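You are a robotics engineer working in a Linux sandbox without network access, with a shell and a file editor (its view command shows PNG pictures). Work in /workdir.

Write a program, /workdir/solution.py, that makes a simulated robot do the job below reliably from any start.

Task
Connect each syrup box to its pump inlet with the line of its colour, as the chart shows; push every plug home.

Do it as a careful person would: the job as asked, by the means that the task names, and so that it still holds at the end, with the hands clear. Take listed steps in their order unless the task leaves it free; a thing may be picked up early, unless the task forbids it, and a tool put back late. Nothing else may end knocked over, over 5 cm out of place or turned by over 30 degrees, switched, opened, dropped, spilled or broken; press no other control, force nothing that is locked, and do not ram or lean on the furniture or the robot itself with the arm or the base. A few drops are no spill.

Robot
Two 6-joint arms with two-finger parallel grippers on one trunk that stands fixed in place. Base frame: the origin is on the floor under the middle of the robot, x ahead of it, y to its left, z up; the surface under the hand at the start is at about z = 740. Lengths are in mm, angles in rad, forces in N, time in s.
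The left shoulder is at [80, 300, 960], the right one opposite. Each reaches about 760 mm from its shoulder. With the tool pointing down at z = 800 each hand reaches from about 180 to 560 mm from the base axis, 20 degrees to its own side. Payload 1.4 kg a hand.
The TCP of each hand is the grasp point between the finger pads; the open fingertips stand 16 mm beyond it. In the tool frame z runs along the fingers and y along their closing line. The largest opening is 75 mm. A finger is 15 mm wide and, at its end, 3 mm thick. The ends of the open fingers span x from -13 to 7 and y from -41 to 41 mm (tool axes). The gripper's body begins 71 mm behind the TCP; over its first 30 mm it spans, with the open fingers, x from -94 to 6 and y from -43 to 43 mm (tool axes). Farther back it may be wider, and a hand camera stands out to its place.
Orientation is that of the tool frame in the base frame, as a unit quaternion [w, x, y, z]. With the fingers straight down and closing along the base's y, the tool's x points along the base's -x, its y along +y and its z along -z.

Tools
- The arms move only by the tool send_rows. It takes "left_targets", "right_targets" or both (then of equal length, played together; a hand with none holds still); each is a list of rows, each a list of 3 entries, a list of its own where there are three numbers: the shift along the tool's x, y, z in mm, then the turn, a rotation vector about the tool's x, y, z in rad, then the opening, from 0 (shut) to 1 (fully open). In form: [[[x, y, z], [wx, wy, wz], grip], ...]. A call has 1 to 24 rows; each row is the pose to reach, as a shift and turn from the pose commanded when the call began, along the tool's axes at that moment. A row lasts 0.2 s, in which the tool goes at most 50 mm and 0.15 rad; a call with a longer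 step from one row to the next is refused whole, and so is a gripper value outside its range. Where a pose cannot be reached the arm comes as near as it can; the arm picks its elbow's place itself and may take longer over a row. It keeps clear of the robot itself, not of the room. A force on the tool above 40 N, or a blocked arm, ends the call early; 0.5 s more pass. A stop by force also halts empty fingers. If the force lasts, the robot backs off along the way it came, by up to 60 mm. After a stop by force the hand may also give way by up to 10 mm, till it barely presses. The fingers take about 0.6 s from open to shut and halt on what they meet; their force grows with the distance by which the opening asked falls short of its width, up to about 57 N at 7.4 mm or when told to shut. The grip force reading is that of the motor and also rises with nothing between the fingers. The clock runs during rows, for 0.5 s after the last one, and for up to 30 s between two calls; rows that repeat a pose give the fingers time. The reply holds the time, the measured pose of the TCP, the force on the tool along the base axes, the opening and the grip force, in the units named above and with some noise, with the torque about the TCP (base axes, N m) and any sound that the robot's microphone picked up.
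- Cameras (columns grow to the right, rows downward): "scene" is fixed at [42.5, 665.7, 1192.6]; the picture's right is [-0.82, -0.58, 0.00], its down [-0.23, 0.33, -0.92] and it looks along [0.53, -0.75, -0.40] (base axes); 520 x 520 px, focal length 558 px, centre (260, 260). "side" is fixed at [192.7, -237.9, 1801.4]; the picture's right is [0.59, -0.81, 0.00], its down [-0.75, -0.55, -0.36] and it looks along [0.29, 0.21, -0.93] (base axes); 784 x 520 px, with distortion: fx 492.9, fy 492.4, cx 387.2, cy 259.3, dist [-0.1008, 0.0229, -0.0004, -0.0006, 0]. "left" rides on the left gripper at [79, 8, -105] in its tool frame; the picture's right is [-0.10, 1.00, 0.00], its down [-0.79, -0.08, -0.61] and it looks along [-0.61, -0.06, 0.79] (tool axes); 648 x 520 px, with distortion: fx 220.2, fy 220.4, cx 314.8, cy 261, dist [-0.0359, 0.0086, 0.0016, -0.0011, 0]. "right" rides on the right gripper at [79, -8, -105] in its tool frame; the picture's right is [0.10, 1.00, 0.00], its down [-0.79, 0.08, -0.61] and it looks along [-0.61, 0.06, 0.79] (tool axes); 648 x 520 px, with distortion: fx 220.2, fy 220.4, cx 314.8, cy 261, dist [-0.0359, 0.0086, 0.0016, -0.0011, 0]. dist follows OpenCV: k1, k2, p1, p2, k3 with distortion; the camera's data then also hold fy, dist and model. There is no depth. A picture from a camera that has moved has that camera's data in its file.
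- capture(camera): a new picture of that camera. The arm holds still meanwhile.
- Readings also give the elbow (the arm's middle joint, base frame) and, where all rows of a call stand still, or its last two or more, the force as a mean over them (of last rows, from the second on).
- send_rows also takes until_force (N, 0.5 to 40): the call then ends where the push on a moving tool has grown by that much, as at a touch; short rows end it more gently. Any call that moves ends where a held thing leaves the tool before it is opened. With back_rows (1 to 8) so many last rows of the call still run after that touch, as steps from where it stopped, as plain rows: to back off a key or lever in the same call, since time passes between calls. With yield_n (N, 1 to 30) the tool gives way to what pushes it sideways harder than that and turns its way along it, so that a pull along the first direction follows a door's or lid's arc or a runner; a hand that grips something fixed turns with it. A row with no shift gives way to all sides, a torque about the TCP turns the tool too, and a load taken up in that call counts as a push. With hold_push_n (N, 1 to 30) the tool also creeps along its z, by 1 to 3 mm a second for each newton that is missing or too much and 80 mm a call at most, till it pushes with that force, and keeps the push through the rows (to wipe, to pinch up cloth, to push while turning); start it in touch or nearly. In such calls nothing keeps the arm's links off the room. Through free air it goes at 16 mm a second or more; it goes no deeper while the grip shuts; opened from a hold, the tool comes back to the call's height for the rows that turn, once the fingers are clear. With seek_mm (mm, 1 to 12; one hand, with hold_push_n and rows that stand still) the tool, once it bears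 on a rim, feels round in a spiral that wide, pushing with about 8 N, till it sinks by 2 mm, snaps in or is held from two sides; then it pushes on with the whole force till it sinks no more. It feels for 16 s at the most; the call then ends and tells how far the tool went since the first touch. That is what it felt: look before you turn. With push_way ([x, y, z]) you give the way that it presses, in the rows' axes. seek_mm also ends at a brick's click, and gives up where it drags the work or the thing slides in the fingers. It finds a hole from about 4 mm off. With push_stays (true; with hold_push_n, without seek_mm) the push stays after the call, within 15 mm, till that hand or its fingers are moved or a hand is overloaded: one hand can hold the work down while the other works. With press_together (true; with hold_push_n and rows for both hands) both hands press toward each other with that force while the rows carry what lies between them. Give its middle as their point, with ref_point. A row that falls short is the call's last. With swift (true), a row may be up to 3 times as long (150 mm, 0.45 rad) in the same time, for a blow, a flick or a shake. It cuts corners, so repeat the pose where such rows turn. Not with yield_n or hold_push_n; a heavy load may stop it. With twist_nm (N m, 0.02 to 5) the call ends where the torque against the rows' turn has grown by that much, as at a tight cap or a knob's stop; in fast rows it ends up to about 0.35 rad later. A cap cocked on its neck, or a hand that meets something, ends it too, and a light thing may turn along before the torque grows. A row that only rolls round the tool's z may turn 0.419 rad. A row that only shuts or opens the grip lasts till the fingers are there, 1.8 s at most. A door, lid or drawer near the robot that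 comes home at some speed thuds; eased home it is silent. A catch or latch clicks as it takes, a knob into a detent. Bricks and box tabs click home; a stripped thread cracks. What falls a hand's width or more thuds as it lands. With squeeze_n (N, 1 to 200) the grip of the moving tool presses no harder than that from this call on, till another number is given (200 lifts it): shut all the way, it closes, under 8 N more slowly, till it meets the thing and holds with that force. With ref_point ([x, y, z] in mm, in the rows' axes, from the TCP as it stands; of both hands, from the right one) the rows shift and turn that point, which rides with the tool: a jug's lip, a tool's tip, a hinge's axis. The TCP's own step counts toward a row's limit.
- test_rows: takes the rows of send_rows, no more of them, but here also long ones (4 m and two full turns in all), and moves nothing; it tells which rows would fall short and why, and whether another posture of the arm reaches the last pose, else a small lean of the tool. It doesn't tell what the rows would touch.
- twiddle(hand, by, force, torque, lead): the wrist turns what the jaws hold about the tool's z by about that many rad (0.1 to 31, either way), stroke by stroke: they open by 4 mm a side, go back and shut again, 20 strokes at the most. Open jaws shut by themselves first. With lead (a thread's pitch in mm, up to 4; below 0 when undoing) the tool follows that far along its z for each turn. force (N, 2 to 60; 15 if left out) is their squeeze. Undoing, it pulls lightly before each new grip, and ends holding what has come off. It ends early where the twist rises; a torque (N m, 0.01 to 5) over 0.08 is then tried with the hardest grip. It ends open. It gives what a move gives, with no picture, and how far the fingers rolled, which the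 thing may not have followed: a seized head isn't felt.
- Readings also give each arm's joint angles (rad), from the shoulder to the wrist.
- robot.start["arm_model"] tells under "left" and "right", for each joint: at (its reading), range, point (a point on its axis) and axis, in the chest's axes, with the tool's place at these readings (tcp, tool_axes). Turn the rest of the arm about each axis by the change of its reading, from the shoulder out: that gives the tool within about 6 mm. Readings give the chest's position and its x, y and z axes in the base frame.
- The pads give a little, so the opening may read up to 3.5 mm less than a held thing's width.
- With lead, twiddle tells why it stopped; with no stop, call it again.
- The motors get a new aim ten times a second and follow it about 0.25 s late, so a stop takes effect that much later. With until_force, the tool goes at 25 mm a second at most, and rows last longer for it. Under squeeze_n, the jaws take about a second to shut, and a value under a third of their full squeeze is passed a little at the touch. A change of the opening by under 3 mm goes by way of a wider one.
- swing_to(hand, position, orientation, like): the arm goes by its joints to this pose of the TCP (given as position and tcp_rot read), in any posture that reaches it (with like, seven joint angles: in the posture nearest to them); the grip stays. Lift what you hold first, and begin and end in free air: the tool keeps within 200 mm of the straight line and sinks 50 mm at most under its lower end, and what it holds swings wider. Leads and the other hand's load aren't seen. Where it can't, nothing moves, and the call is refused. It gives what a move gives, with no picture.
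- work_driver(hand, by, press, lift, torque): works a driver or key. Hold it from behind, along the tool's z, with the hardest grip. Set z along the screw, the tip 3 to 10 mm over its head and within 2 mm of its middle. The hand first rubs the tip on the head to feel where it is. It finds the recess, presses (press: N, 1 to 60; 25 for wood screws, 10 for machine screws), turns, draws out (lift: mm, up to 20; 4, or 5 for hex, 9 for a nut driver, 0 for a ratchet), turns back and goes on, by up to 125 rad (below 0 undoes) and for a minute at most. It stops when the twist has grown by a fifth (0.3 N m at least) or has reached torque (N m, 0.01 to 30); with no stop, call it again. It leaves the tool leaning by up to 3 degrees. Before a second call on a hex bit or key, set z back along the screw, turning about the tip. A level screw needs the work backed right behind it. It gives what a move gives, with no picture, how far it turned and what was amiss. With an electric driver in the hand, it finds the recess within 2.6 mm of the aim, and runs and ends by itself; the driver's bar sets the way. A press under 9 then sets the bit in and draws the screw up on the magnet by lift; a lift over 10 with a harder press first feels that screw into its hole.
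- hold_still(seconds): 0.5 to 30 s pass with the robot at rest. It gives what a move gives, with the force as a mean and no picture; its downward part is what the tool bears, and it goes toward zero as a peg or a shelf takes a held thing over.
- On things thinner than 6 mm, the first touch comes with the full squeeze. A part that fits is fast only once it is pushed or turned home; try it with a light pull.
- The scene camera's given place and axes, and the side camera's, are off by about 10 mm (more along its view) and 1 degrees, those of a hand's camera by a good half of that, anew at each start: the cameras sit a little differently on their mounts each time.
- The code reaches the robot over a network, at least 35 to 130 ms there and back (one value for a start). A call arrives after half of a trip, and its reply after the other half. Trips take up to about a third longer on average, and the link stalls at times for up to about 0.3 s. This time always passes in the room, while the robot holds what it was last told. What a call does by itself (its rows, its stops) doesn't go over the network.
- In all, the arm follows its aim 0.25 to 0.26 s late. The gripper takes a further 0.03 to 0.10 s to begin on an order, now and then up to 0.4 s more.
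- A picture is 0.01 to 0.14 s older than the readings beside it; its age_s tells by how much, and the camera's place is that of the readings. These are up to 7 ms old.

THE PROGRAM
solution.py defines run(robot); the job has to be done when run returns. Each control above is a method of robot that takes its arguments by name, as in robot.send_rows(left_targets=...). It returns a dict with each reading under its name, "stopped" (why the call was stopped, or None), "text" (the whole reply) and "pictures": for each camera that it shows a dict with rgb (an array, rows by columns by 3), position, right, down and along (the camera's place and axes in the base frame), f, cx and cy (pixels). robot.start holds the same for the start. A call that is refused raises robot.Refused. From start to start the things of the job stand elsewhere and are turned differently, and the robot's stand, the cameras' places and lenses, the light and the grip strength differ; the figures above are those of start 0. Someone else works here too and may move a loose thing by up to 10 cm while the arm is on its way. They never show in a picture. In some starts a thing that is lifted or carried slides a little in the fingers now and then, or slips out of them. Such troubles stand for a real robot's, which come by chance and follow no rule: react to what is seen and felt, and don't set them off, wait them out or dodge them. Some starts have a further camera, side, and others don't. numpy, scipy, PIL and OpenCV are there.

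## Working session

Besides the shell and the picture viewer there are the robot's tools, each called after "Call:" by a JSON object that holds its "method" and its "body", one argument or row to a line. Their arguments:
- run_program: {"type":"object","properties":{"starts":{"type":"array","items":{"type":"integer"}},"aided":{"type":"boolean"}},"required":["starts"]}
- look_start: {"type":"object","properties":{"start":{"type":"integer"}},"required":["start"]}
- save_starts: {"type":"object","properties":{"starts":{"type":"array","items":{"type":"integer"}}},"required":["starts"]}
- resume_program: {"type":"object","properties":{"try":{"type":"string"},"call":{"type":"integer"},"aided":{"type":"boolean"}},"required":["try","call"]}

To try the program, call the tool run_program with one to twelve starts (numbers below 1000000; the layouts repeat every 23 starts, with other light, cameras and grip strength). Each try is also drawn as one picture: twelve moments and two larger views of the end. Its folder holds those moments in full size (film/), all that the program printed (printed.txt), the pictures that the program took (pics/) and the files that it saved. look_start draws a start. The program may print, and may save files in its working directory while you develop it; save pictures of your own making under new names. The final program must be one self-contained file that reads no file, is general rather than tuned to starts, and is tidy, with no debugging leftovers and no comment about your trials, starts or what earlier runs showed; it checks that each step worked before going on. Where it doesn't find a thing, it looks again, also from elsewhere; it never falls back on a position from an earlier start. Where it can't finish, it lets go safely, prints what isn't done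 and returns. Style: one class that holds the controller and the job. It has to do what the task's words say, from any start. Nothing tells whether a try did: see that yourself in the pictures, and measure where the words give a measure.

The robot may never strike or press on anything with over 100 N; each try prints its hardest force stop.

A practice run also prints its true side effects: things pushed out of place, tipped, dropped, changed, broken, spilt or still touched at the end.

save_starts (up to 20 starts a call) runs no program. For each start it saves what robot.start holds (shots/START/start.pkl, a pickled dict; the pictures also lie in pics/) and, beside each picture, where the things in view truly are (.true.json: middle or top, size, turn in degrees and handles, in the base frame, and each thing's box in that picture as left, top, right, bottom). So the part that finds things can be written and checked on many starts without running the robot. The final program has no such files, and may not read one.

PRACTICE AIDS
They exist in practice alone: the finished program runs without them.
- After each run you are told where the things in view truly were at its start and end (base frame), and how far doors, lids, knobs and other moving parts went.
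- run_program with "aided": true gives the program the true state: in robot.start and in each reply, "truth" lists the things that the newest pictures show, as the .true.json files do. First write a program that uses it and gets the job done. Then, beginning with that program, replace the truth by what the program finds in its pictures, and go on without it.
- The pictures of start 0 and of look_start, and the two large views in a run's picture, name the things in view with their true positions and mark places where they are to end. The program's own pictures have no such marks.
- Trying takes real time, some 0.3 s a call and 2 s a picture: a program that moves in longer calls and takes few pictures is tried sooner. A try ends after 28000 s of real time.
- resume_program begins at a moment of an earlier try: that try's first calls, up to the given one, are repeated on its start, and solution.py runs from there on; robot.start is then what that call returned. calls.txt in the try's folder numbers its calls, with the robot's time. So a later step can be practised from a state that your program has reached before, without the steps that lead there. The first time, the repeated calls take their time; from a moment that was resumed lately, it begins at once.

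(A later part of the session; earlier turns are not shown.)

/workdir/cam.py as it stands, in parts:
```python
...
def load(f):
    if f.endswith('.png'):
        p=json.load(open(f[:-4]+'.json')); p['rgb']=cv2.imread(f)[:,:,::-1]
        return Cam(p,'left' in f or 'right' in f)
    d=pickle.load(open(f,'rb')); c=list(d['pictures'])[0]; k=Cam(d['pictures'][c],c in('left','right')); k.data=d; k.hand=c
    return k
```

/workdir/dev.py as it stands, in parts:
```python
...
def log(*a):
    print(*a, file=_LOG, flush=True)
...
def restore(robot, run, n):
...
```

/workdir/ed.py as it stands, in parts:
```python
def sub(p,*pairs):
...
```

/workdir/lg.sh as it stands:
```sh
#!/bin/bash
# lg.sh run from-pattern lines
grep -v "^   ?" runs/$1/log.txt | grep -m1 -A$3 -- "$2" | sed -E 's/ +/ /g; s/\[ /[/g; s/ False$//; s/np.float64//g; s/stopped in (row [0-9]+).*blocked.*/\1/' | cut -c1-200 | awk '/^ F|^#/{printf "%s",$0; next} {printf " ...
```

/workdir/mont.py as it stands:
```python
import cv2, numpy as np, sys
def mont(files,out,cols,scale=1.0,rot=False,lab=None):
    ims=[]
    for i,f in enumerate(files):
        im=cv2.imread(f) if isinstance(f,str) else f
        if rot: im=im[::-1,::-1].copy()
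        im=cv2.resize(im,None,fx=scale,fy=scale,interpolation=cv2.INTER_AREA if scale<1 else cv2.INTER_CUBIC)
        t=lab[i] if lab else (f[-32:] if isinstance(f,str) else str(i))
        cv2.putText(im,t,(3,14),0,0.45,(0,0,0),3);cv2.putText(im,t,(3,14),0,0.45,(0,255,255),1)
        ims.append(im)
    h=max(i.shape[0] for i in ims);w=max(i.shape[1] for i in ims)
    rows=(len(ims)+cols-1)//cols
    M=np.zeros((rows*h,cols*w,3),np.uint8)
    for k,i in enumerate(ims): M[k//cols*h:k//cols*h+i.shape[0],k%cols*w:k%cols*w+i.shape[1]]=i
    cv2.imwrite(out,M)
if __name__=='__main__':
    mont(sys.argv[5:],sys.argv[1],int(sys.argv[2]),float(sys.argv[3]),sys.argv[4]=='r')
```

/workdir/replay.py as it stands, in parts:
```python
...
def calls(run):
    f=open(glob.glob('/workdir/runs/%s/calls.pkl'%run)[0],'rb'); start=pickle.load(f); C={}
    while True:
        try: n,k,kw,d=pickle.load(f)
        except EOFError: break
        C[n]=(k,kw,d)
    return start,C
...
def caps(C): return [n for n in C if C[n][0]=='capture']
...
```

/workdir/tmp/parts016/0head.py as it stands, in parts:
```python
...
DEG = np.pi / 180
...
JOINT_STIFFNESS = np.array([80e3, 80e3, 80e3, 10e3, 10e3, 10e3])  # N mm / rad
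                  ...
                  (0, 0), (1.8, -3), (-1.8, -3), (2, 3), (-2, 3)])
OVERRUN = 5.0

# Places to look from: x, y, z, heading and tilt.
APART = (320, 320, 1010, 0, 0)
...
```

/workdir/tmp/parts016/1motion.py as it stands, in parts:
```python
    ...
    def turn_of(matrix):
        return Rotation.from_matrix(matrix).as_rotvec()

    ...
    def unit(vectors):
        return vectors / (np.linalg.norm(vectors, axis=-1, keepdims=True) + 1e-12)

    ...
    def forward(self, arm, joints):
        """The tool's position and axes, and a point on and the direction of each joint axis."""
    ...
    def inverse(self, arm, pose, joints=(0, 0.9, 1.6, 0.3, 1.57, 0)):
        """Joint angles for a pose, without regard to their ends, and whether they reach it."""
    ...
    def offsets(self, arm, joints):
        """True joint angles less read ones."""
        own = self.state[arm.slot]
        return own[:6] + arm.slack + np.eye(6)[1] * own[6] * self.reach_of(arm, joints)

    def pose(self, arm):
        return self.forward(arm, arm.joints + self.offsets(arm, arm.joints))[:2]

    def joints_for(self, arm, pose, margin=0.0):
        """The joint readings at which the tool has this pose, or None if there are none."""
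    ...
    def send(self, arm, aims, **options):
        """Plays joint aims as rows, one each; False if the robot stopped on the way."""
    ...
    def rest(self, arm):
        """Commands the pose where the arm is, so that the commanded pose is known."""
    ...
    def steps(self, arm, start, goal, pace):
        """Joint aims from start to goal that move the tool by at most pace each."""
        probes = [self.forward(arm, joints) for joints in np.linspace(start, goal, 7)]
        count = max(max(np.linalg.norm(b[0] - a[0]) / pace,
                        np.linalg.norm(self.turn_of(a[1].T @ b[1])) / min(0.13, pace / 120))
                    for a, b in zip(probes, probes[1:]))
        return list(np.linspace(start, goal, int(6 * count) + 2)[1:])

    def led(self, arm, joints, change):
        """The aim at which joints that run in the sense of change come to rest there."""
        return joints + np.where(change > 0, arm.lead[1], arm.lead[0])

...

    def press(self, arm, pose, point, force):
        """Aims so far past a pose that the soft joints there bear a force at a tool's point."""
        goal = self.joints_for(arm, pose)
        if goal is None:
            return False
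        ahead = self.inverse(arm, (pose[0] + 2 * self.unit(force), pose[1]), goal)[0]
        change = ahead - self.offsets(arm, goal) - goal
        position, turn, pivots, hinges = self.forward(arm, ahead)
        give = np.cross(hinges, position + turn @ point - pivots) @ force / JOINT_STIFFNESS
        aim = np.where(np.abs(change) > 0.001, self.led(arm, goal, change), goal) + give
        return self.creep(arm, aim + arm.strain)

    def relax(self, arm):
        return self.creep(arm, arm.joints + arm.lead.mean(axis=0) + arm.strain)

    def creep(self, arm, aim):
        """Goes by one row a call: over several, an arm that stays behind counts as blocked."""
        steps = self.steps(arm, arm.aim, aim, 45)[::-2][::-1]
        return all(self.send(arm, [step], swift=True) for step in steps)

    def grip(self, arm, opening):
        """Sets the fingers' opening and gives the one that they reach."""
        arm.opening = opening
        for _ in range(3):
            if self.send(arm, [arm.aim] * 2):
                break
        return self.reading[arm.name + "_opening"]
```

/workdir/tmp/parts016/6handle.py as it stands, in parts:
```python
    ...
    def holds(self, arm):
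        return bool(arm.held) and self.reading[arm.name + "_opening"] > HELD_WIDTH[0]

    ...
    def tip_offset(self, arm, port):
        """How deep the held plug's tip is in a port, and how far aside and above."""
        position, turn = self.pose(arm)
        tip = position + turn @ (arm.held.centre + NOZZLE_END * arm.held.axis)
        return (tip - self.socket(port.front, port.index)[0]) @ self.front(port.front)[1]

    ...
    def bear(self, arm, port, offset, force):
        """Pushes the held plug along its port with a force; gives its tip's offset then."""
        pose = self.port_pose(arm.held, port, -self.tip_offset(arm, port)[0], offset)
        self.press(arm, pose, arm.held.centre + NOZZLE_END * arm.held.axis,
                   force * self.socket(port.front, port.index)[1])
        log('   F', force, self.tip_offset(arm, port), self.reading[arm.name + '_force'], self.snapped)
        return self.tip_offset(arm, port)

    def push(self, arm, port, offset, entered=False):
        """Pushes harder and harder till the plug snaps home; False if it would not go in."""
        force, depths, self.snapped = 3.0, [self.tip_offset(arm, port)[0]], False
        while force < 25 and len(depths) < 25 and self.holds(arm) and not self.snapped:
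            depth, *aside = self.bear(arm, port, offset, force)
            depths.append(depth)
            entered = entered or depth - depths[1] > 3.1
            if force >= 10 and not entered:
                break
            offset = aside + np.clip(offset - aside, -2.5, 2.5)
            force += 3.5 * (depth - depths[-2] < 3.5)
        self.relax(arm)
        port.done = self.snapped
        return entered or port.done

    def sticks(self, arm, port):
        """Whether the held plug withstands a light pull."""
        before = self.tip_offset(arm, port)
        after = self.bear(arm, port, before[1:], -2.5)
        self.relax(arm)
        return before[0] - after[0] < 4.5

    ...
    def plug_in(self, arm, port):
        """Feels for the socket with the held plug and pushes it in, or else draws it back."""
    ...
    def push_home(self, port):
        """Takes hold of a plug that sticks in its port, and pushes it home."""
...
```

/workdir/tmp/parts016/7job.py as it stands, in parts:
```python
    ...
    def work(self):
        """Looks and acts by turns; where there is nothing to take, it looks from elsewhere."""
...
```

```bash
cd /workdir && ls runs | tr '\n' ' '; echo; grep -l "hold_push" runs/*/calls.txt runs/*/*.py *.py 2>/dev/null | head; ls; ls runs/016_start18; head -5 runs/016_start18/calls.txt; cat replay.py; cat t_block.py
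```

```text
002_start0 003_start0 003_start5 003_start9 004_start0 005_start0 006_start0 007_start0 008_start0 009_start0 010_start0 011_start1 011_start15 011_start2 011_start3 011_start4 011_start6 011_start7 011_start9 012_start0 012_start1 012_start3 013_start0 013_start1 013_start3 013_start4 014_start0 015_start1 015_start10 015_start14 015_start15 015_start16 015_start19 015_start2 015_start5 015_start6 015_start7 015_start8 015_start9 016_start11 016_start12 016_start13 016_start17 016_start18 016_start20 016_start21 016_start22 016_start23 016_start26 016_start27 016_start33 
runs/005_start0/solution.py
runs/010_start0/solution.py
e2.py
e7.py
__pycache__
base.py
cam.py
dev.py
e1.py
e10.py
e11.py
e2.py
e3.py
e4.py
e5.py
e6.py
e7.py
e8.py
e9.py
ed.py
kin.py
lg.sh
mk.sh
mont.py
parts
pics
replay.py
runs
shots
sm.py
solution.py
start0
t_a.py
t_b.py
t_block.py
t_c.py
t_chart.py
t_col.py
t_cov.py
t_d.py
t_dim.py
t_f.py
t_find.py
t_fing.py
t_held.py
t_hold.py
t_hold2.py
t_hold3.py
t_hold4.py
t_hold5.py
t_hold6.py
t_hold7.py
t_ik.py
t_kin.py
t_mock.py
t_mod.py
t_peck.py
t_plan.py
t_plug.py
t_port.py
t_rect.py
t_reg.py
t_stiff.py
t_v.py
tmp
v_.py
vis.py
calls.pkl
calls.txt
film
film.png
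log.txt
pics
printed.txt
solution.py
1 0.8 s swing_to
2 3.7 s send_rows
3 4.5 s swing_to
4 6.7 s send_rows
5 6.8 s capture
import pickle, numpy as np, cv2, glob, types, sys
np.set_printoptions(precision=2, suppress=True, linewidth=220)
from mont import mont
def source(): return ''.join(open(f).read() for f in sorted(glob.glob('/workdir/parts/*.py')))
S=types.ModuleType('S'); S.log=print; S.H=lambda *a:''; S.G=lambda g: g and (g.style,round(g.lean*57.3),g.opening,g.direct,round(g.cost,1)); exec(compile(source(),'src','exec'),S.__dict__)
class Fake:
    class Refused(Exception): pass
    n=0
    def capture(s,camera): return {'pictures':{camera:s.pic}}
def calls(run):
    f=open(glob.glob('/workdir/runs/%s/calls.pkl'%run)[0],'rb'); start=pickle.load(f); C={}
    while True:
        try: n,k,kw,d=pickle.load(f)
        except EOFError: break
        C[n]=(k,kw,d)
    return start,C
def at(start,C,n,job=None):
    k,kw,d=C[n]; st=pickle.loads(d['job'])
    if job is None:
        r=Fake(); r.start=start; job=S.SyrupLines(r); vars(job).update(st)
        for h,a in job.arms.items():
            if not hasattr(a,'held'): a.held=None
            if not hasattr(a,'strain'): a.strain=np.zeros(6)
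            if getattr(a,'gains',None) is None:
                j0=S.SyrupLines(r); r.pic=start['pictures'][h]; j0.snap(j0.arms[h]); a.gains=j0.arms[h].gains
    else:
        job.reading=st['reading']
        for h in job.arms: job.arms[h].joints=st['arms'][h].joints
    p=dict(d['pic']); p['rgb']=cv2.imdecode(p['rgb'],1); job.robot.pic=p; job.robot.truth=d.get('truth')
    return job,job.arms[kw['camera']]
def pic(C,n):
    k,kw,d=C[n]; im=cv2.imdecode(d['pic']['rgb'],1)[:,:,::-1]
    return (im[::-1,::-1] if kw['camera'] in('left','right') else im).copy()
def caps(C): return [n for n in C if C[n][0]=='capture']
def show(v,*sets,sc=2,crop=None,mask=False):
    im=cv2.resize(v.rgb[:,:,::-1].clip(0,255).astype('u1'),None,fx=sc,fy=sc,interpolation=cv2.INTER_CUBIC)
    if mask: im[cv2.Canny(cv2.resize((v.hand*255).astype('u1'),None,fx=sc,fy=sc),50,100)>0]=(0,255,0)
    for pts,col in zip(sets,[(255,0,255),(255,255,0),(0,255,255)]):
        pts=np.array(pts)
        if len(pts)==0: continue
        if pts.shape[-1]==3: pts=S.SyrupLines.project(v,pts)
        for q in pts: cv2.circle(im,tuple((((q+.5)*sc-.5)*16).astype(int)),12,col,-1,cv2.LINE_AA,4)
    if crop: im=im[crop[1]*sc:crop[3]*sc,crop[0]*sc:crop[2]*sc].copy()
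    return im
def fronts(job): return np.vstack([job.front(n)[0]+o[1]@job.front(n)[1].T for n in job.found for o in job.front_outline(n)])
def view_at(start,C,n,search=True):
    j,arm=at(start,C,n); v=j.look(arm,search); return j,v
if __name__=='__main__':
    start,C=calls(sys.argv[1]); cs=caps(C); a,b=int(sys.argv[2]),int(sys.argv[3]); cs=[n for n in cs if a<=n<=b]
    crop=len(sys.argv)>4
    mont([pic(C,n)[170:400,200:460].copy() if crop else pic(C,n) for n in cs],'tmp/a.jpg',4 if len(cs)>6 or crop else 3,(1.5 if crop else 0.65 if len(cs)>6 else 0.8),lab=['%d %s'%(n,C[n][1]['camera']) for n in cs])
from replay import *
from scipy.spatial.transform import Rotation as Ro
out=[]
for r in sorted(glob.glob('runs/'+sys.argv[1])):
    s,C=calls(r[5:]); cmd={}; prev={}
    def pose(d,h): w,x,y,z=d[h+'_tcp_rot']; return np.array(d[h+'_position']),Ro.from_quat([x,y,z,w]).as_matrix()
    j,_=at(s,C,caps(C)[0]); last=s
    for n,(k,kw,d) in C.items():
        if k=='capture': continue
        if k=='swing_to': h=kw['hand']; w,x,y,z=kw['orientation']; cmd[h]=np.array(kw['position']),Ro.from_quat([x,y,z,w]).as_matrix()
        else:
            h='left' if 'left_targets' in kw else 'right'; rows=kw[h+'_targets']; P,R=cmd[h]; cmd[h]=P+R@rows[-1][0],R@j.turn(rows[-1][1])
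            if kw.get('swift'):
                p0,r0=pose(last,h); p1,r1=pose(d,h); arm=j.arms[h]; q0=np.array(last[h+'_joint angles'])[S.JOINTS]; qa=j.inverse(arm,cmd[h],q0)[0]
                out.append([int(r.split('start')[1]),n,bool(d['stopped']),np.linalg.norm(rows[-1][0]),np.linalg.norm(rows[-1][1]),np.linalg.norm(P-p0),np.linalg.norm(cmd[h][0]-p0),np.linalg.norm(j.turn_of(r0.T@cmd[h][1])),np.abs(qa-q0).max(),np.linalg.norm(p1-p0),np.linalg.norm(last[h+'_force']),np.linalg.norm(d[h+'_force']),d['clock']-last['clock'],*(qa-q0),*(qa-j.inverse(arm,(P,R),q0)[0]),*q0])
        last=d
out=np.array(out); np.save('tmp/block.npy',out)
print('start n stop step rot lag0 lag1 rotlag qlag moved F0 F1 dt')
fw=out[:,6]>out[:,5]
for name,m in (('fwd stop',fw&(out[:,2]==1)),('fwd ok',fw&(out[:,2]==0)),('back stop',~fw&(out[:,2]==1)),('back ok',~fw&(out[:,2]==0))):
    print(name,m.sum())
```

```bash
cd /workdir && ./lg.sh 016_start18 "HANDLE 197" 90
```

```text
HANDLE 197 292.5 orange orange ('right', 1, 40) lean0 sk0 o33 direct 0.0
 look_for 199 [(array([0.59, -0.39, -0.45]), -73, (1.25), (0.54))]
 clasp 202 ('right', 1, 40) lean0 sk0 o33 direct 0.0 -3.0 [1.1 -2.25 3.81] width 16.4
 present 205 True [470.54 -322.7 -0.02] held [-6.54 0. 15.19] 40.3
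 hold 205 [0. 0. -0.5] 0.0 0.59
 gap 11 208 True [-12.43 -4.13 0.9 ] [1.17 -3.55 -2.78 6.34 -5.06 -3.69]
 gap 5 210 True [-4.13 0.68 1.79] [-0.65 -4.28 1.56 0.54 -5.96 -3. ]
 hold 210 [0. 0. 0.] -0.75 0.84
 peck 211 [0. 1.6] [1.1 0.06 -0.88] F 3.0 [0.79 -0.99 0.59] [-1.9, 0.5, 0.0] F 6.5 [1.79 -0.8 1.69] [-4.7, -0.1, -2.9]#214 STOPPED row 1 F 10.0 [0.28 -1.13 0.32] [0.7, 0.5, -1.0]
 peck 217 [0. -0.6] [-2.78 0.51 -2.52] F 3.0 [0.84 0.84 -1.91] [-7.7, -1.0, 7.3] F 6.5 [1.87 -0.17 -0.68] [-9.4, -0.1, 5.7] F 10.0 [3.13 0.17 0.67] [-13.2, 0.4, 5.0]
 peck 223 [-0.48 4.1 ] [1.02 0.29 -0.85] F 3.0 [1.06 0.29 0.61] [-3.0, -0.1, -2.2] F 6.5 [2.57 0.55 1.2 ] [-5.8, 0.8, -1.1]#226 STOPPED row 1 F 10.0 [5.63 0.1 -0.31] [0.6, -1.2, -1.8]#229 STOPPED row 1 F 13.5 [9.25 -1.25 -0.55] [-1.7, -0.1, 2.0]#232 STOPPED row 1 F 13.5 [9.16 -0.36 -0.35] [-2.6, -0.5, 1.3]#234 STOPPED row 1 F 17.0 [9.16 -0.81 -0.15] [-1.7, -0.1, 0.6]#237 STOPPED row 1 F 20.5 [9.35 -0.81 -0.65] [-1.2, -0.1, 1.4]#240 STOPPED row 1 F 24.0 [9.51 0.02 -0.41] [-0.9, 0.5, -0.1] F -2.5 [9.22 -0.27 0.13] [6.0, -0.5, -2.1]
 INSERT FAILED 246
HANDLE 251 359.8 orange orange push_home
 at 0.875 [-0.2 0.43 -2.13] F 3.0 [13.67 2.14 -0.12] [-5.1, 0.5, 0.1] F 6.5 [14.74 2.43 0.76] [-8.7, 1.0, 0.5] F 10.0 [15.51 3.4 1.7 ] [-13.5, -0.2, 1.4]#259 STOPPED row 1 F 13.5 [13.37 1.68 -0.55] [-0.1, -0.4, 0.7]#262 STOPPED row 1 F 17.0 [13.56 1.71 -0.44] [-1.7, 0.9, 0.1]#265 STOPPED row 1 F 20.5 [13.36 1.53 -0.34] [-0.7, -0.3, 1.3]#268 STOPPED row 1 F 24.0 [13.47 1.32 -0.46] [-1.1, 0.5, -0.5]
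HANDLE 277 390.4 orange orange push_home
 at 0.875 [0.1 0.35 -2.07] F 3.0 [15.81 -1.3 -0.94] [-6.4, -0.6, 1.2] F 6.5 [16.82 0.43 0.26] [-8.2, -1.2, 0.6] F 10.0 [18.68 0.51 1.28] [-16.1, 0.2, 0.8] F 13.5 [19.59 1.5 2.28] [-19.2, -0.3, 0.9]#286 STOPPED row 1 F 17.0 [16.43 -0.17 -1.05] [-4.1, 0.3, 1.7]#289 STOPPED row 1 F 20.5 [16.33 -0.45 -1.05] [-2.3, -0.3, 2.8]#292 STOPPED row 1 F 24.0 [16.44 -0.45 -0.96] [-2.8, -0.1, 1.4]
HANDLE 301 418.5 orange orange push_home
 at 0.8958333333333334 [-0.39 0.59 -1.48] F 3.0 [14.37 1.6 -0.05] [-5.2, -0.3, 0.8] F 6.5 [15.01 2.96 0.89] [-8.6, 0.2, -0.6] F 10.0 [15.99 3.8 1.6 ] [-13.6, -0.1, 2.4]#309 STOPPED row 1 F 13.5 [13.81 1.99 -0.04] [-1.7, -0.8, 0.6]#312 STOPPED row 1 F 17.0 [15.05 1.74 -0.44] [-0.8, 0.3, -1.2]#315 STOPPED row 1 F 20.5 [15.37 2.45 -0.34] [0.0, -0.3, 1.6]#318 STOPPED row 1 F 24.0 [15.37 2.17 -0.04] [-0.2, -0.8, 0.2]
HANDLE 327 449.5 yellow yellow ('left', 1, 40) lean-20 sk0 o33 direct 0.7
 look_for 329 [(array([0.21, 0.9 , -0.32]), 53, (1.36), (0.77))]
 clasp 332 ('left', 1, 40) lean-20 sk0 o33 direct 0.7 -3.0 [-4.18 -4.64 3.41] width 16.4
 present 335 True [482.68 196.79 -0.04] held [-9.54 0. 19.67] 41.2
 hold 335 [0. 0. -1.5] 0.0 0.61
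 astray [-16. -10. -8.]
 astray [-14. -2. -2.]
 gap 11 340 True [-11.79 -0.64 2.32] [-17.25 -21.37 -7.96 14.83 19.84 -39.48]
 gap 5 342 True [-6.99 0.16 1.41] [-17.94 -19.44 -9.17 11.03 18.56 -44.19]
 hold 342 [0. 0. 0.] -0.5 0.81
 peck 343 [0. 1.6] [0.86 -0.21 -0.52] F 3.0 [0.87 0.39 0.78] [-5.0, -0.5, 1.2] F 6.5 [2.65 1.1 1.43] [-7.0, -0.5, 0.0] F 10.0 [7.37 1.44 2.53] [-9.0, -0.2, -2.1] F 10.0 [8.86 1.46 2.5 ] [-13.4, -0.6, 0.0] F 13.5 [10.48 2.24 2.98] [-16.2, -0.9, 0.3]#349 STOPPED row 1 F 17.0 [7.6 -0.05 0.32] [-1.5, 0.1, 2.4]#352 STOPPED row 1
```

```bash
cd /workdir && cat e2.py e7.py; cat runs/005_start0/printed.txt | head -60 | cut -c1-260; cat runs/010_start0/log.txt 2>/dev/null | cut -c1-260 | head -70;  cat runs/010_start0/printed.txt | cut -c1-260 | head -50
```

```text
def run(robot):
    r,j=restore(robot,'004*',84)
    arm=j.arms['left']
    od=j.drive
    def drive(arm,way,pace=35.):
        ok=od(arm,way,pace); log('  #%d'%r.n,'err',j.read_pose(arm)[0]-j.forward(arm,way[-1])[0],((arm.joints-way[-1])*1000).round(1),((arm.aim-arm.joints)*1000).round(1),j.reading['left_force']); return ok
    j.drive=drive
    R0=j.attitude(0,TILT)
    hc=TIP+np.array([0.5,0,9])@R0; ha=X@R0
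    def goal(gap):
        m,a=j.socket('red'); R=j.attitude(j.heading_of(a),TILT)
        return (m-a*(gap+NOZZLE_END)-R@hc,R)
    def state(tag):
        v=j.look(arm); P,R=j.pose(arm); m,a=j.socket('red')
        log(r.n,tag,'tip-mouth',P+R@(hc+NOZZLE_END*ha)-m,'axis',R@ha,a,v.seen,'truth',tr(r,'green plug')[0],tr(r,'cola'),j.reading['left_force'],j.reading['left_opening'])
    j.move(arm,goal(25),pace=10); state('25')
    j.move(arm,goal(10),pace=5); state('10')
    j.move(arm,goal(3),pace=5); state('3')
    P,R=j.forward(arm,arm.aim)[:2]
    rep=r.send_rows(left_targets=[[[0,0,0],[0,0,0],0]]*24,hold_push_n=20,seek_mm=4,push_way=list(map(float,ha)))
    j.note(rep); log(rep['text'])
    state('pushed'); r.capture(camera='side')
    rep=r.hold_still(seconds=1); j.note(rep); state('held')
    rep=r.send_rows(left_targets=[[[0,0,0],[0,0,0],0.4]]*2); j.note(rep); state('opened')
    j.rest(arm); arm.opening=30
    P,R=j.pose(arm); j.move(arm,(P+[-15,0,25],R),pace=10); state('back')
    j.move(arm,(P+[-30,-40,40],j.attitude(50*DEG,30*DEG)),pace=10); state('back')
BAND=np.array([7,22,14,13,14,13])*1e-3
KP=np.array([80,80,80,10,10,10])*1e3
def run(robot):
    r,j=restore(robot,'008*',73)
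    arm=j.arms['left']; j.note(robot.start); r.n=75; j.rest(arm)
    hc,ha=j.hc,j.ha; ht=hc+NOZZLE_END*ha
    T=np.arctan2(ha[2],-ha[0])
    name='yellow'
    def goal(gap,dy=0,dz=0,yaw=0,pitch=0):
        m,a=j.socket(name); R=j.attitude(j.heading_of(a)+yaw,T+pitch)
        return (m-a*gap+[0,dy,dz]-R@ht,R)
    def state(tag,look=True):
        if look: v=j.snap(arm)
        P,R=j.pose(arm); m,a=j.socket(name)
        log(r.n,tag,P+R@ht-m,(R@ha)[1:]*57.3,j.reading['left_force'],j.reading['left_wrist_torque'],((arm.aim-arm.joints)*1000).round(),*((tr(r,'green plug')[0],tr(r,'lemon'),j.reading['left_opening']) if look else ()))
        return P+R@ht-m
    def ff(q,F):
        P,R,pts,ax=j.forward(arm,q); return np.cross(ax,P+R@ht-pts)@(F*X)/KP
    d=j.joints_for(arm,goal(-2.5))-j.joints_for(arm,goal(-.5))
    s=np.sign(d)*(np.abs(d)>0.001)
    e=state('in')
    for F in (22,22,28):
        j.note(r.send_rows(left_targets=[[[0,0,0],[0,0,0],0]]*12,hold_push_n=F,push_way=list(map(float,X@j.pose(arm)[1])))); state('hp'); log(j.reading.get('left_mean force'))
77 in [5.49 0.71 2.13] [-0.05  0.04] [-0.8, -1.4, 0.6] [0.02, -0.03, -0.03] [-2.  1.  2. -5. -1. -2.] ([520.0, 160.0, 785.0], -92.0, 90) [([620.0, 160.0, 807.0], -90.0, 0)] 16.4
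79 hp [13.08  2.4  -2.02] [-0.65 -7.2 ] [-31.5, 6.1, 15.0] [-0.98, -3.46, -0.18] [  15.  -68.  202. -265.   23.   18.] ([526.0, 160.0, 787.0], -120.0, 85) [([621.0, 160.0, 808.0], -90.0, 0)] 16.4
[-16.48, 2.85, 7.95]
81 hp [12.62  2.4  -1.8 ] [-0.64 -7.45] [-27.1, 4.1, 14.8] [-0.66, -2.91, -0.18] [  15.  -68.  205. -273.   24.   18.] ([526.0, 160.0, 787.0], -121.0, 85) [([621.0, 160.0, 807.0], -90.0, 0)] 16.4
[-28.37, 4.67, 13.93]
83 hp [ 8.23  3.49 -2.53] [ -0.69 -10.85] [-33.6, 6.1, 16.3] [-0.97, -3.19, 0.02] [  21.  -83.  266. -377.   42.   16.] ([521.0, 161.0, 789.0], -136.0, 82) [([621.0, 160.0, 807.0], -90.0, 0)] 16.4
[-32.45, 5.91, 15.78]
```

```bash
cd /workdir && python3 -c "
import numpy as np
np.set_printoptions(precision=2, suppress=True, linewidth=250)
o=np.load('tmp/block.npy')
print('start n stop step rot lag0 lag1 rotlag qlag moved F0 F1 dt | lead')
m=(o[:,0]==18)&(o[:,1]>210)&(o[:,1]<320)
for r in o[m]: print(int(r[1]),int(r[2]),r[3:13],r[13:19])
"
```

```text
start n stop step rot lag0 lag1 rotlag qlag moved F0 F1 dt | lead
212 0 [23.08  0.09  6.52 27.76  0.09  0.07  1.9   5.09  1.96  0.8 ] [-0.    0.   -0.02 -0.07 -0.01 -0.  ]
213 0 [30.99  0.1  26.5  57.3   0.19  0.15  1.38  1.96  5.52  0.8 ] [ 0.    0.   -0.04 -0.15 -0.01 -0.  ]
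214 1 [31.17  0.1  55.96 86.88  0.29  0.22  1.5   5.52  1.37  1.3 ] [ 0.01 -0.   -0.07 -0.22 -0.01 -0.  ]
216 0 [3.44 0.01 0.44 3.86 0.01 0.01 0.55 1.32 0.71 0.8 ] [ 0.   -0.01 -0.   -0.   -0.   -0.  ]
218 0 [21.47  0.09 10.2  27.62  0.1   0.09  1.53 15.69 10.66  0.8 ] [-0.    0.   -0.01 -0.09 -0.01 -0.  ]
219 0 [31.17  0.1  26.2  57.21  0.2   0.17  1.68 10.66 10.99  0.8 ] [-0.    0.   -0.03 -0.17 -0.01 -0.01]
220 0 [31.3   0.1  55.79 86.85  0.3   0.25  1.66 10.99 14.12  0.9 ] [ 0.   -0.   -0.05 -0.25 -0.01 -0.01]
221 0 [27.16  0.1  85.23 58.17  0.2   0.16  0.65 14.12 13.    0.8 ] [ 0.   -0.   -0.04 -0.16 -0.01 -0.01]
222 0 [54.47  0.19 58.54  4.15  0.01  0.01  2.76 13.    3.91  0.8 ] [-0.   -0.   -0.   -0.   -0.01 -0.  ]
224 0 [23.    0.09  7.05 29.37  0.09  0.06  1.56  3.67  3.72  0.8 ] [-0.   -0.01 -0.03 -0.06 -0.01 -0.01]
225 0 [30.48  0.1  27.83 58.3   0.19  0.14  1.52  3.72  5.96  0.8 ] [ 0.   -0.   -0.05 -0.14 -0.01 -0.01]
226 1 [31.48  0.1  56.94 88.29  0.29  0.21  3.42  5.96  3.29  1.4 ] [ 0.   -0.01 -0.07 -0.21 -0.01 -0.01]
228 0 [39.65  0.13  0.6  40.06  0.13  0.09  1.57  2.24  4.45  0.8 ] [ 0.   -0.01 -0.03 -0.09 -0.   -0.  ]
229 1 [ 79.37   0.26  38.78 117.83   0.38   0.27   3.34   4.45   3.99   1.3 ] [ 0.01 -0.02 -0.09 -0.27 -0.01 -0.  ]
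231 0 [39.47  0.13  0.99 40.46  0.13  0.09  1.33  2.63  5.46  0.8 ] [ 0.   -0.01 -0.03 -0.09 -0.    0.  ]
232 1 [ 79.05   0.25  39.2  117.9    0.38   0.26   0.62   5.46   4.24   1.4 ] [ 0.01 -0.02 -0.09 -0.26 -0.   -0.  ]
234 1 [74.5   0.24  0.75 75.14  0.24  0.17  0.77  2.95  2.11  1.3 ] [ 0.   -0.01 -0.06 -0.17 -0.    0.  ]
236 0 [35.89  0.12  0.42 36.32  0.12  0.08  0.99  1.81  4.02  0.8 ] [ 0.   -0.01 -0.03 -0.08 -0.    0.  ]
237 1 [ 71.92   0.23  35.52 107.21   0.35   0.25   0.96   4.02   4.1    1.3 ] [ 0.01 -0.02 -0.08 -0.25 -0.   -0.  ]
239 0 [70.02  0.23  0.54 70.51  0.23  0.17  2.99  1.85  8.67  0.8 ] [ 0.   -0.01 -0.05 -0.17 -0.01  0.  ]
240 1 [ 70.26   0.23  67.7  137.23   0.45   0.33   1.73   8.67   2.73   1.3 ] [ 0.01 -0.03 -0.1  -0.33 -0.01 -0.  ]
242 0 [3.02 0.01 1.05 3.9  0.01 0.01 0.17 1.03 1.   0.8 ] [-0.   -0.01 -0.    0.   -0.   -0.  ]
243 0 [19.56  0.05  3.78 16.55  0.04  0.03  0.66  1.    6.38  0.8 ] [ 0.   -0.02  0.03  0.03  0.   -0.  ]
244 0 [19.4   0.05 16.2   3.9   0.01  0.01  1.02  6.38  4.55  0.8 ] [ 0.   -0.01 -0.   -0.   -0.01 -0.01]
256 0 [36.12  0.09 10.92 26.33  0.08  0.05  1.55  3.12  5.13  0.8 ] [-0.    0.01 -0.04 -0.05 -0.01 -0.  ]
257 0 [31.3   0.1  25.14 56.03  0.18  0.13  1.34  5.13  8.77  0.9 ] [-0.    0.01 -0.06 -0.13 -0.01 -0.  ]
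258 0 [31.63  0.1  54.77 86.04  0.28  0.2   1.39  8.77 13.57  0.8 ] [ 0.    0.   -0.08 -0.2  -0.01 -0.01]
259 1 [ 31.93   0.1   84.95 116.25   0.38   0.27   2.49  13.57   1.25   1.3 ] [-0.   -0.   -0.1  -0.27 -0.01 -0.01]
261 0 [73.93  0.24  0.75 74.56  0.25  0.18  2.36  0.81  8.58  0.9 ] [ 0.   -0.01 -0.06 -0.18 -0.01 -0.  ]
262 1 [ 73.99   0.24  72.3  145.45   0.48   0.36   1.51   8.58   1.08   1.3 ] [ 0.   -0.02 -0.11 -0.36 -0.01 -0.01]
264 0 [35.7   0.12  0.73 36.41  0.12  0.09  1.34  1.93  3.86  0.8 ] [-0.   -0.   -0.03 -0.09 -0.   -0.  ]
265 1 [ 71.47   0.24  35.27 106.46   0.35   0.26   1.12   3.86   2.1    1.3 ] [ 0.   -0.01 -0.08 -0.26 -0.01 -0.  ]
267 0 [69.78  0.23  0.52 70.2   0.23  0.17  2.92  1.51  8.62  0.9 ] [ 0.   -0.01 -0.05 -0.17 -0.    0.  ]
268 1 [ 69.95   0.23  67.3  136.55   0.46   0.34   1.51   8.62   2.63   1.3 ] [ 0.   -0.02 -0.1  -0.34 -0.01 -0.01]
270 0 [1.43 0.01 1.42 2.74 0.01 0.   0.   1.31 1.1  0.8 ] [ 0. -0. -0. -0. -0. -0.]
282 0 [37.45  0.09 10.95 27.05  0.07  0.04  2.03  2.42  6.54  0.9 ] [-0.01  0.01 -0.04 -0.04 -0.02 -0.01]
283 0 [31.17  0.1  25.95 56.77  0.18  0.13  2.22  6.54  8.31  0.9 ] [-0.    0.01 -0.05 -0.13 -0.02 -0.01]
284 0 [31.6   0.1  55.39 86.66  0.28  0.2   2.06  8.31 16.12  0.8 ] [-0.    0.   -0.08 -0.2  -0.02 -0.01]
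285 0 [ 32.52   0.1   84.67 116.77   0.38   0.27   1.45  16.12  19.22   0.8 ] [-0.   -0.01 -0.1  -0.27 -0.02 -0.01]
286 1 [ 32.27   0.1  115.58 147.04   0.48   0.34   3.61  19.22   5.3    1.3 ] [-0.   -0.01 -0.12 -0.34 -0.02 -0.01]
288 0 [35.92  0.12  0.84 36.7   0.12  0.09  1.53  4.45  4.45  0.8 ] [ 0.   -0.01 -0.03 -0.09 -0.    0.  ]
289 1 [ 71.99   0.24  35.38 107.07   0.35   0.26   1.05   4.45   3.22   1.3 ] [-0.   -0.02 -0.08 -0.26 -0.01 -0.  ]
291 0 [70.2   0.23  0.71 70.69  0.23  0.17  2.82  3.64  7.58  0.8 ] [ 0.   -0.01 -0.05 -0.17 -0.01  0.  ]
292 1 [ 70.45   0.23  68.09 137.82   0.46   0.34   1.44   7.58   3.82   1.3 ] [-0.   -0.02 -0.1  -0.34 -0.01 -0.  ]
294 0 [2.06 0.01 1.27 3.27 0.01 0.   0.14 3.13 2.23 0.8 ] [ 0. -0. -0.  0. -0. -0.]
306 0 [37.14  0.09 10.32 27.55  0.07  0.04  1.54  3.95  5.27  0.8 ] [ 0.    0.01 -0.04 -0.04 -0.01 -0.  ]
307 0 [31.46  0.1  26.16 57.32  0.17  0.11  1.69  5.27  8.62  0.8 ] [ 0.    0.01 -0.06 -0.11 -0.   -0.  ]
308 0 [31.35  0.1  56.31 87.3   0.27  0.19  1.47  8.62 13.81  0.8 ] [ 0.    0.   -0.08 -0.19 -0.   -0.01]
309 1 [ 31.94   0.1   86.27 117.68   0.37   0.26   2.35  13.81   3.3    1.3 ] [-0.   -0.01 -0.11 -0.26 -0.01 -0.01]
311 0 [74.44  0.24  0.64 74.92  0.25  0.18  2.62  1.97  9.06  0.9 ] [ 0.   -0.01 -0.06 -0.18 -0.   -0.  ]
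312 1 [ 74.52   0.24  72.31 146.03   0.48   0.36   1.73   9.06   0.62   1.3 ] [ 0.   -0.02 -0.11 -0.36 -0.01 -0.01]
314 0 [35.85  0.12  1.   36.85  0.12  0.09  1.77  1.47  4.4   0.8 ] [ 0.   -0.   -0.03 -0.09 -0.   -0.  ]
315 1 [ 71.85   0.24  35.43 106.94   0.35   0.26   0.93   4.4    2.36   1.3 ] [ 0.   -0.01 -0.08 -0.26 -0.01 -0.  ]
317 0 [70.18  0.23  0.58 70.59  0.23  0.17  2.99  1.63  7.36  0.9 ] [ 0.   -0.01 -0.05 -0.17 -0.   -0.  ]
318 1 [ 70.4    0.23  67.77 137.42   0.46   0.34   2.31   7.36   1.     1.3 ] [ 0.01 -0.02 -0.1  -0.34 -0.   -0.  ]
```

```bash
cd /workdir && cat > /tmp/a.py <<'E'
import numpy as np,cv2
np.set_printoptions(precision=2, suppress=True, linewidth=250)
o=np.load('tmp/block.npy')
fw=o[:,6]>o[:,5]
ok=o[fw&(o[:,2]==0)]
for lo in range(40,200,10):
    m=(ok[:,6]-ok[:,9]>=lo)&(ok[:,6]-ok[:,9]<lo+10)
    s=o[fw&(o[:,2]==1)]; ms=(s[:,6]-2>=lo)&(s[:,6]-2<lo+10)
    if m.any() or ms.any(): print(lo,m.sum(),ms.sum(),np.sort(ok[m,11])[:6], np.median(ok[m,11]) if m.any() else '')
E
python3 /tmp/a.py; python3 - <<'E'
import pickle
f=open('/workdir/runs/016_start18/calls.pkl','rb'); pickle.load(f)
while True:
    n,k,kw,d=pickle.load(f)
    if n in (286,): print({a:b for a,b in d.items() if not a.startswith('left')}); break
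E
```

```text
40 99 0 [1.72 2.44 2.87 3.01 3.47 3.69] 6.419501538281614
50 141 0 [4.39 4.4  4.58 4.66 4.83 4.91] 6.901449123191448
60 172 0 [4.55 4.6  4.77 4.78 4.96 5.48] 8.713781261124009
70 128 3 [4.2  5.73 5.84 6.28 6.83 6.86] 9.19157132132641
80 113 19 [6.87 6.96 7.23 7.27 7.41 7.58] 11.744360348695029
90 87 7 [6.84 7.21 7.33 7.45 7.82 8.17] 13.5639227364358
100 59 48 [10.44 10.7  10.88 11.19 11.31 11.37] 15.11985449665439
110 61 41 [13.81 14.22 14.56 14.9  15.03 15.26] 17.330031736843416
120 14 32 [15.91 16.23 18.36 18.65 18.92 19.29] 20.112661173303593
130 5 79 [21.11 21.19 22.03 23.   24.4 ] 22.030206535572923
140 2 63 [23.05 26.05] 24.55348243729476
150 0 18 [] 
160 0 19 [] 
170 1 1 [28.23] 28.233667845322543
180 0 2 [] 
190 0 1 [] 
{'stopped': 'stopped in row 1 (right hand): the arm was blocked (hand on something outside); the commanded pose is now the measured one', 'clock': 402.7, 'right_position': [466.7, -310.6, 808.8], 'right_tcp_rot': [0.395, 0.008, 0.919, 0.011], 'right_force': [-3.1, -0.2, 4.3], 'right_wrist_torque': [-0.09, -0.44, 0.06], 'right_opening': 16.7, 'right_grip_force': 54.6, 'right_joint angles': [-0.044, 0.353, 0.0, 2.384, -0.405, 1.524, -0.007], 'right_elbow': [173.9, -301.5, 1210.2], "right joints allow a turn about the tool's z of": [2.094, -2.094], 'chest position': [-0.0, 0.1, 960.1], 'chest axes': [[1.0, 0.0001, 0.0002], [-0.0001, 1.0, -0.0001], [-0.0002, 0.0001, 1.0]], 'stops so far': 15, 'stopped in row 1 (right hand)': 'the arm was blocked (hand on something outside); the commanded pose is now the measured one'}
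```

```bash
cd /workdir && cat > /tmp/p.py <<'E'
from ed import sub
sub('1motion.py',
('    def press(self','    def grip('),
'''    def press(self, arm, pose, point, force):
        """Aims so far past a pose that the soft joints there bear a force at a tool's point.

        A hard push is left to the robot's force control, and taken off again at once.
        """
        goal = self.joints_for(arm, pose)
        if goal is None:
            return
        ahead = self.inverse(arm, (pose[0] + 2 * self.unit(force), pose[1]), goal)[0]
        change = ahead - self.offsets(arm, goal) - goal
        position, turn, pivots, hinges = self.forward(arm, ahead)
        give = np.cross(hinges, position + turn @ point - pivots) @ force / JOINT_STIFFNESS
        aim = np.where(np.abs(change) > 0.001, self.led(arm, goal, change), goal) + give
        aims = self.steps(arm, arm.aim, aim + arm.strain, 45)
        if np.linalg.norm(force) <= LIGHT_PUSH:
            self.send(arm, aims)
        else:
            way = self.unit(force) @ self.forward(arm, arm.aim)[1]
            self.send(arm, aims + aims[-1:] * 4, push_way=way.tolist(),
                      hold_push_n=float(np.linalg.norm(force)))
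            log('   hard', self.robot.n, self.reading[arm.name + '_force'], self.reading.get(arm.name + '_mean force'), self.pose(arm)[0] - pose[0], self.turn_of(self.pose(arm)[1] @ pose[1].T) / DEG)
            self.rest(arm)

    def relax(self, arm):
        self.send(arm, self.steps(arm, arm.aim, arm.joints + arm.lead.mean(axis=0) + arm.strain, 45))

''')
sub('0head.py','OVERRUN = 5.0\n','OVERRUN = 5.0\nLIGHT_PUSH, HARD_PUSHES = 10.5, (18.0, 24.0)  # N\n')
sub('6handle.py',
('    def push(self','    def sticks('),
'''    def push(self, arm, port, offset, entered=False):
        """Pushes harder and harder till the plug snaps home; False if it would not go in."""
        force, depths, self.snapped = 3.0, [self.tip_offset(arm, port)[0]], False
        while force < LIGHT_PUSH and len(depths) < 15 and self.holds(arm) and not self.snapped:
            depth, *aside = self.bear(arm, port, offset, force)
            depths.append(depth)
            entered = entered or depth - depths[1] > 3.1
            offset = aside + np.clip(offset - aside, -2.5, 2.5)
            force += 3.5 * (depth - depths[-2] < 3.5)
        for force in HARD_PUSHES:
            if entered and self.holds(arm) and not self.snapped:
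                self.bear(arm, port, offset, force)
        self.relax(arm)
        port.done = self.snapped
        return entered or port.done

''')
E
python3 /tmp/p.py && cat > e12.py <<'E'
def run(robot):
    run,n,col=('016_start13',41,'blue') if robot.start['clock']<200 else ('016_start18',251,'orange')
    r,j=restore(robot,run,n)
    port=[p for p in j.ports if p.colour==col and p.front==col][0]
    try:
        if n==41: j.plug_in(j.arms['right'],port)
        else: j.push_home(port)
        log('DONE',port.done)
        global TIME_LIMIT
        TIME_LIMIT=j.reading['clock']+(60 if n==41 else 110)
        j.work()
    except Exception: log(traceback.format_exc())
E
./mk.sh e12.py; sed -n '249,253p' runs/016_start18/calls.txt; sed -n '40,42p' runs/016_start13/calls.txt
```

```text
249 358.2 s capture
250 359.8 s send_rows
251 359.9 s capture
252 363.1 s send_rows
253 363.2 s capture
40 64.3 s send_rows
41 64.4 s capture
42 66.2 s send_rows
```

Call:
{"method": "resume_program", "body": {
  "try": "016_start13",
  "call": 41
}}

```text
start 13: the program ran to its end; ended at 170 s after 72 calls; force stops 0; side effects: none; picture: runs/017_start13/film.png
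truly, at the start (base frame, mm): red line middle [367.0, -65.0, 744.0]; red plug middle [368.0, 237.0, 749.0], turned 179.0 degrees; red plug middle [368.0, -367.0, 749.0], turned 1.0 degrees; yellow line middle [460.0, -113.0, 744.0]; yellow plug middle [457.0, 190.0, 749.0], turned 1.0 degrees; yellow plug middle [461.0, -414.0, 749.0], turned 180.0 degrees; blue line middle [295.0, -65.0, 744.0]; blue plug middle [295.0, 237.0, 749.0], turned 6.0 degrees; blue plug middle [295.0, -367.0, 749.0], turned 2.0 degrees; orange line middle [427.0, 29.0, 744.0]; orange plug middle [452.0, 330.0, 749.0], turned -5.0 degrees; orange plug middle [399.0, -271.0, 749.0], turned 174.0 degrees; green line middle [326.0, 33.0, 744.0]; green plug middle [327.0, 336.0, 749.0], turned 179.0 degrees; green plug middle [327.0, -268.0, 749.0], turned 1.0 degrees; tonic syrup box middle [570.0, -185.0, 807.0], turned -90.0 degrees
truly, at the end (base frame, mm): red line middle [366.0, -65.0, 744.0]; red plug middle [368.0, 237.0, 749.0], turned 179.0 degrees; red plug middle [368.0, -367.0, 749.0], turned 1.0 degrees; yellow line middle [461.0, -113.0, 744.0]; yellow plug middle [457.0, 190.0, 749.0], turned 1.0 degrees; yellow plug middle [461.0, -414.0, 749.0], turned 180.0 degrees; blue line middle [338.0, -44.0, 759.0]; blue plug middle [483.0, 104.0, 785.0], turned -87.0 degrees; blue plug middle [483.0, -185.0, 785.0], turned 91.0 degrees; orange line middle [417.0, -38.0, 756.0]; orange plug middle [483.0, 59.0, 785.0], turned 88.0 degrees; orange plug middle [393.0, -288.0, 749.0], turned 153.0 degrees; green line middle [326.0, 33.0, 744.0]; green plug middle [327.0, 336.0, 749.0], turned 179.0 degrees; green plug middle [327.0, -269.0, 749.0], turned 1.0 degrees; syrup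 pump unit middle [571.0, 12.0, 800.0], turned -90.0 degrees
```

```bash
cd /workdir; ls runs | tail -2; ./lg.sh 017_start13 "present" 70
```

```text
016_start33
017_start13

 present 43 True [484.53 -188.3 -0.01] held [-7.03 -0. 15.67] 40.9
 hold 43 [0. 0.3 0. ] 0.0 0.52
 gap 11 46 True [-10.36 1.08 3.93] [-1.28 3.48 -3.06 6.85 -0.38 -2.05]
 gap 5 48 True [-5.36 0.46 1.96] [-0.24 4.1 0.42 0.26 2.88 -2.57]
 hold 48 [2. 0.3 -0.5] -0.75 0.75
 peck 49 [0. 1.6] [2.91 -0.2 -0.92] F 3.0 [0.61 -1.05 0.53] [-4.3, 0.1, -0.8] F 6.5 [2.06 -1.99 1.67] [-4.5, 0.2, -2.4] F 10.0 [4.96 -2.58 2.38] [-7.6, -0.1, -1.4]#53 STOPPED row 6#53 ~ heard: snap
 hard 54 [-1.3, 0.8, 0.0] [-20.45, -1.2, -0.02] [9. 0.08 -0.8 ] [0.04 1.06 -0.3 ] F 18.0 [13.93 0.74 -0.06] [-1.3, 0.9, 1.4] True
DONE True
HANDLE 63 91.8 blue pump ('left', 1, 40) lean0 sk-13 o35 direct 0.4
 look_for 65 [(array([-0.55, -1.88, -0.17]), 86, (1.32), (0.67))]
 clasp 68 ('left', 1, 40) lean0 sk-13 o35 direct 0.4 -3.0 [-3.3 0.9 2.98] width 16.5
 present 71 True [486.34 8.58 -0.01] held [-10.18 -0. 17.95] 40.0
 hold 71 [0. -0.3 0.75] 0.0 0.53
 gap 11 74 True [-16.47 -6.39 1.96] [-6.66 5.18 -0.92 -10.12 5.07 -19.26]
 gap 5 76 True [-6.03 -0.49 1.52] [-8.89 6.78 -3.93 -9.16 2.61 -23.27]
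 hold 76 [4. 0.3 -0.5] -1.25 0.57
 peck 77 [0. 1.6] [1.38 -0.54 -0.97] F 3.0 [0.92 -0.47 0.4 ] [-3.6, 0.0, 0.0] F 6.5 [1.74 -0.19 1.22] [-6.5, -0.4, -0.6] F 10.0 [5.19 -0.13 1.63] [-7.1, -0.6, -3.7]#81 ~ heard: snap
 hard 81 [-22.0, 1.1, 1.8] [-20.69, 2.0, 0.39] [15.07 1.24 2.05] [0.09 -0.77 0.51] F 18.0 [16.05 -0.46 1.12] [-3.0, -1.0, 3.9] True
 DONE 85
HANDLE 90 132.9 orange pump ('left', 1, 40) lean-10 sk0 o33 direct 0.3
 look_for 92 [(array([0.84, -0.16, -0.49]), 85, (1.3), (0.69))]
 clasp 95 ('left', 1, 40) lean-10 sk0 o33 direct 0.3 -3.0 [0.27 4.08 2.77] width 16.5
 present 98 True [486.47 9.03 -0.02] held [-5.66 -0. 17.61] 40.4
 hold 98 [0. 0. 0.5] 0.0 0.59
 gap 11 101 True [-10.94 2.4 1.46] [3.27 -0.19 -0.16 -3.58 -1.94 -2.15]
 gap 5 103 True [-5.25 0.59 0.72] [3.26 -1.52 0.35 -3.53 -2.7 -1.66]
 hold 103 [0. 0.3 0.25] -0.5 0.75
 peck 104 [0. 1.6] [2.55 0.54 -0.13] F 3.0 [1.9 1.17 1.2 ] [-4.7, 2.3, -0.7] F 6.5 [3.51 1.54 1.86] [-6.6, 2.6, -0.6] F 10.0 [9.08 2.05 2.64] [-8.3, 2.1, -2.3] F 10.0 [10.55 2.23 2.43] [-11.6, 2.4, -0.5]#109 ~ heard: snap
 hard 109 [-22.4, 3.0, 1.1] [-20.99, 2.84, 1.13] [7.79 2.92 1.99] [0.25 -0.28 0.66] F 18.0 [13.98 0.8 1.26] [-3.2, 0.5, 4.0] True
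 DONE 113
```

```bash
cd /workdir && grep STOPPED runs/017_start13/log.txt; cat > /tmp/a.py <<'E'
from replay import *
s,C=calls('016_start22')
for n in caps(C):
    if C[n][1]['camera']=='right':
        st=pickle.loads(C[n][2]['job']); a=st['arms']['right']
        print(n,(a.lead*1000).round().astype(int).tolist(),st['reading']['right_force'],st['reading']['right_position'])
E
python3 /tmp/a.py | awk 'NR%3==0' | cut -c1-170; ./lg.sh 016_start22 "HANDLE 333" 12
```

```text
#53 STOPPED stopped in row 6 (right hand): the arm was blocked; the commanded pose is now the measured one
23 [[-6, -16, -20, -15, -18, -19], [6, 17, 12, 16, 14, 16]] [-2.1, 1.3, -0.7] [342.2, -301.2, 928.9]
29 [[-7, -15, -20, -16, -15, -17], [6, 15, 14, 15, 16, 15]] [0.0, 1.3, -1.1] [339.8, -320.9, 924.5]
97 [[-9, -22, -28, -11, -23, -22], [5, 18, 8, 23, 9, 9]] [2.4, -0.2, -0.7] [338.6, -322.3, 918.3]
136 [[-11, -22, -17, -16, -25, -25], [7, 3, 8, 25, 16, 4]] [-0.1, 0.9, 0.7] [402.9, 123.6, 807.6]
161 [[-11, -30, -24, -16, -25, -25], [7, 3, 16, 21, 16, 1]] [-0.4, -1.0, -2.2] [338.4, -319.7, 920.9]
246 [[-15, -34, -33, -10, -44, -30], [2, 11, 13, 29, 9, -3]] [0.1, -0.4, 1.1] [334.0, -321.3, 914.0]
333 [[-15, -41, -37, -10, -46, -30], [2, 11, 13, 29, 9, -3]] [0.3, -0.1, 0.6] [340.6, -322.5, 923.3]
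358 [[-16, -52, -37, -2, -46, -45], [12, 3, 5, 22, 9, -15]] [1.4, -0.8, 0.9] [337.4, -322.9, 914.1]
383 [[-17, -52, -37, 4, -46, -45], [9, -4, -2, 14, 7, -15]] [3.0, -0.6, 0.5] [337.9, -323.0, 916.3]
396 [[-17, -52, -30, -3, -46, -45], [23, -12, 5, 7, 22, -8]] [-2.0, 0.6, 0.8] [430.8, -294.7, 787.1]
417 [[-21, -52, -15, -3, -46, -45], [26, -12, 5, 8, 29, -8]] [0.1, 0.2, 1.3] [395.0, -301.9, 785.0]
437 [[-23, -52, 0, -3, -46, -45], [27, -12, -2, 7, 32, -12]] [-1.3, -1.8, -0.5] [341.3, -105.4, 812.0]
459 [[-20, -52, -2, -11, -46, -45], [20, -12, -2, 20, 21, -15]] [-2.5, -2.2, 0.7] [380.4, -149.9, 809.4]
468 [[-22, -52, -2, -18, -46, -45], [22, -12, 12, 22, 21, -15]] [2.5, 0.6, 0.3] [336.9, -322.8, 912.6]
481 [[-25, -52, 0, -12, -46, -45], [25, -12, 19, 23, 25, -13]] [1.0, -0.2, 2.2] [322.7, -112.2, 814.0]
495 [[-25, -52, -11, -8, -46, -45], [24, -12, 21, 32, 11, -10]] [2.6, 0.1, 0.1] [330.6, -324.0, 908.4]
511 [[-14, -44, -20, -13, -38, -38], [26, -12, 36, 24, 23, -12]] [0.4, 0.5, -2.1] [337.5, -321.3, 933.6]
530 [[-9, -30, -17, -11, -31, -30], [13, 10, 21, 16, 17, 11]] [-1.6, -2.2, 0.7] [368.0, -165.6, 836.0]
541 [[-9, -30, -17, -6, -31, -30], [13, 16, 14, 16, 17, 12]] [-1.9, -1.1, -0.3] [441.7, -159.4, 793.9]
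572 [[-6, -22, -23, -14, -19, -18], [8, 15, 15, 15, 17, 12]] [-0.5, -2.8, -0.1] [315.6, -77.7, 832.7]
583 [[-6, -22, -23, -12, -19, -18], [8, 17, 13, 15, 17, 15]] [-2.6, 1.1, 0.9] [440.6, -294.5, 793.6]

HANDLE 333 484.5 orange orange ('right', 1, 40) lean0 sk13 o35 direct 0.4
 look_for 335 [(array([-0.32, -1.48, -0.56]), -94, (1.42), (0.96))]
 not lowered [-7.3 -9.18 -21.96]
 PICK FAILED
HANDLE 342 500.4 green green ('left', 1, 25) lean0 sk0 o33 relay 3.5
 look_for 345 [(array([-0.2 , 0.02, -0.18]), -97, (1.36), (0.75))]
 clasp 348 ('left', 1, 25) lean0 sk0 o33 relay 3.5 -3.0 [-0.56 0.58 3.23] width 16.8
 set_down 349 (array([346.29, -20. , 749. ]), -60) 16.8
HANDLE 358 531.8 orange orange ('right', 1, 40) lean0 sk26 o39 direct 2.9
 look_for 360 [(array([-0.23, -1.59, -0.64]), -98, (1.38), (0.96))]
 not lowered [-5.75 -4.16 -18.29]
 PICK FAILED
HANDLE 367 546.8 green green ('left', 1, 25) lean0 sk0 o33 relay 3.5
```

```bash
cd /workdir && python3 replay.py 016_start22 330 362
```

```text
(no output)
```

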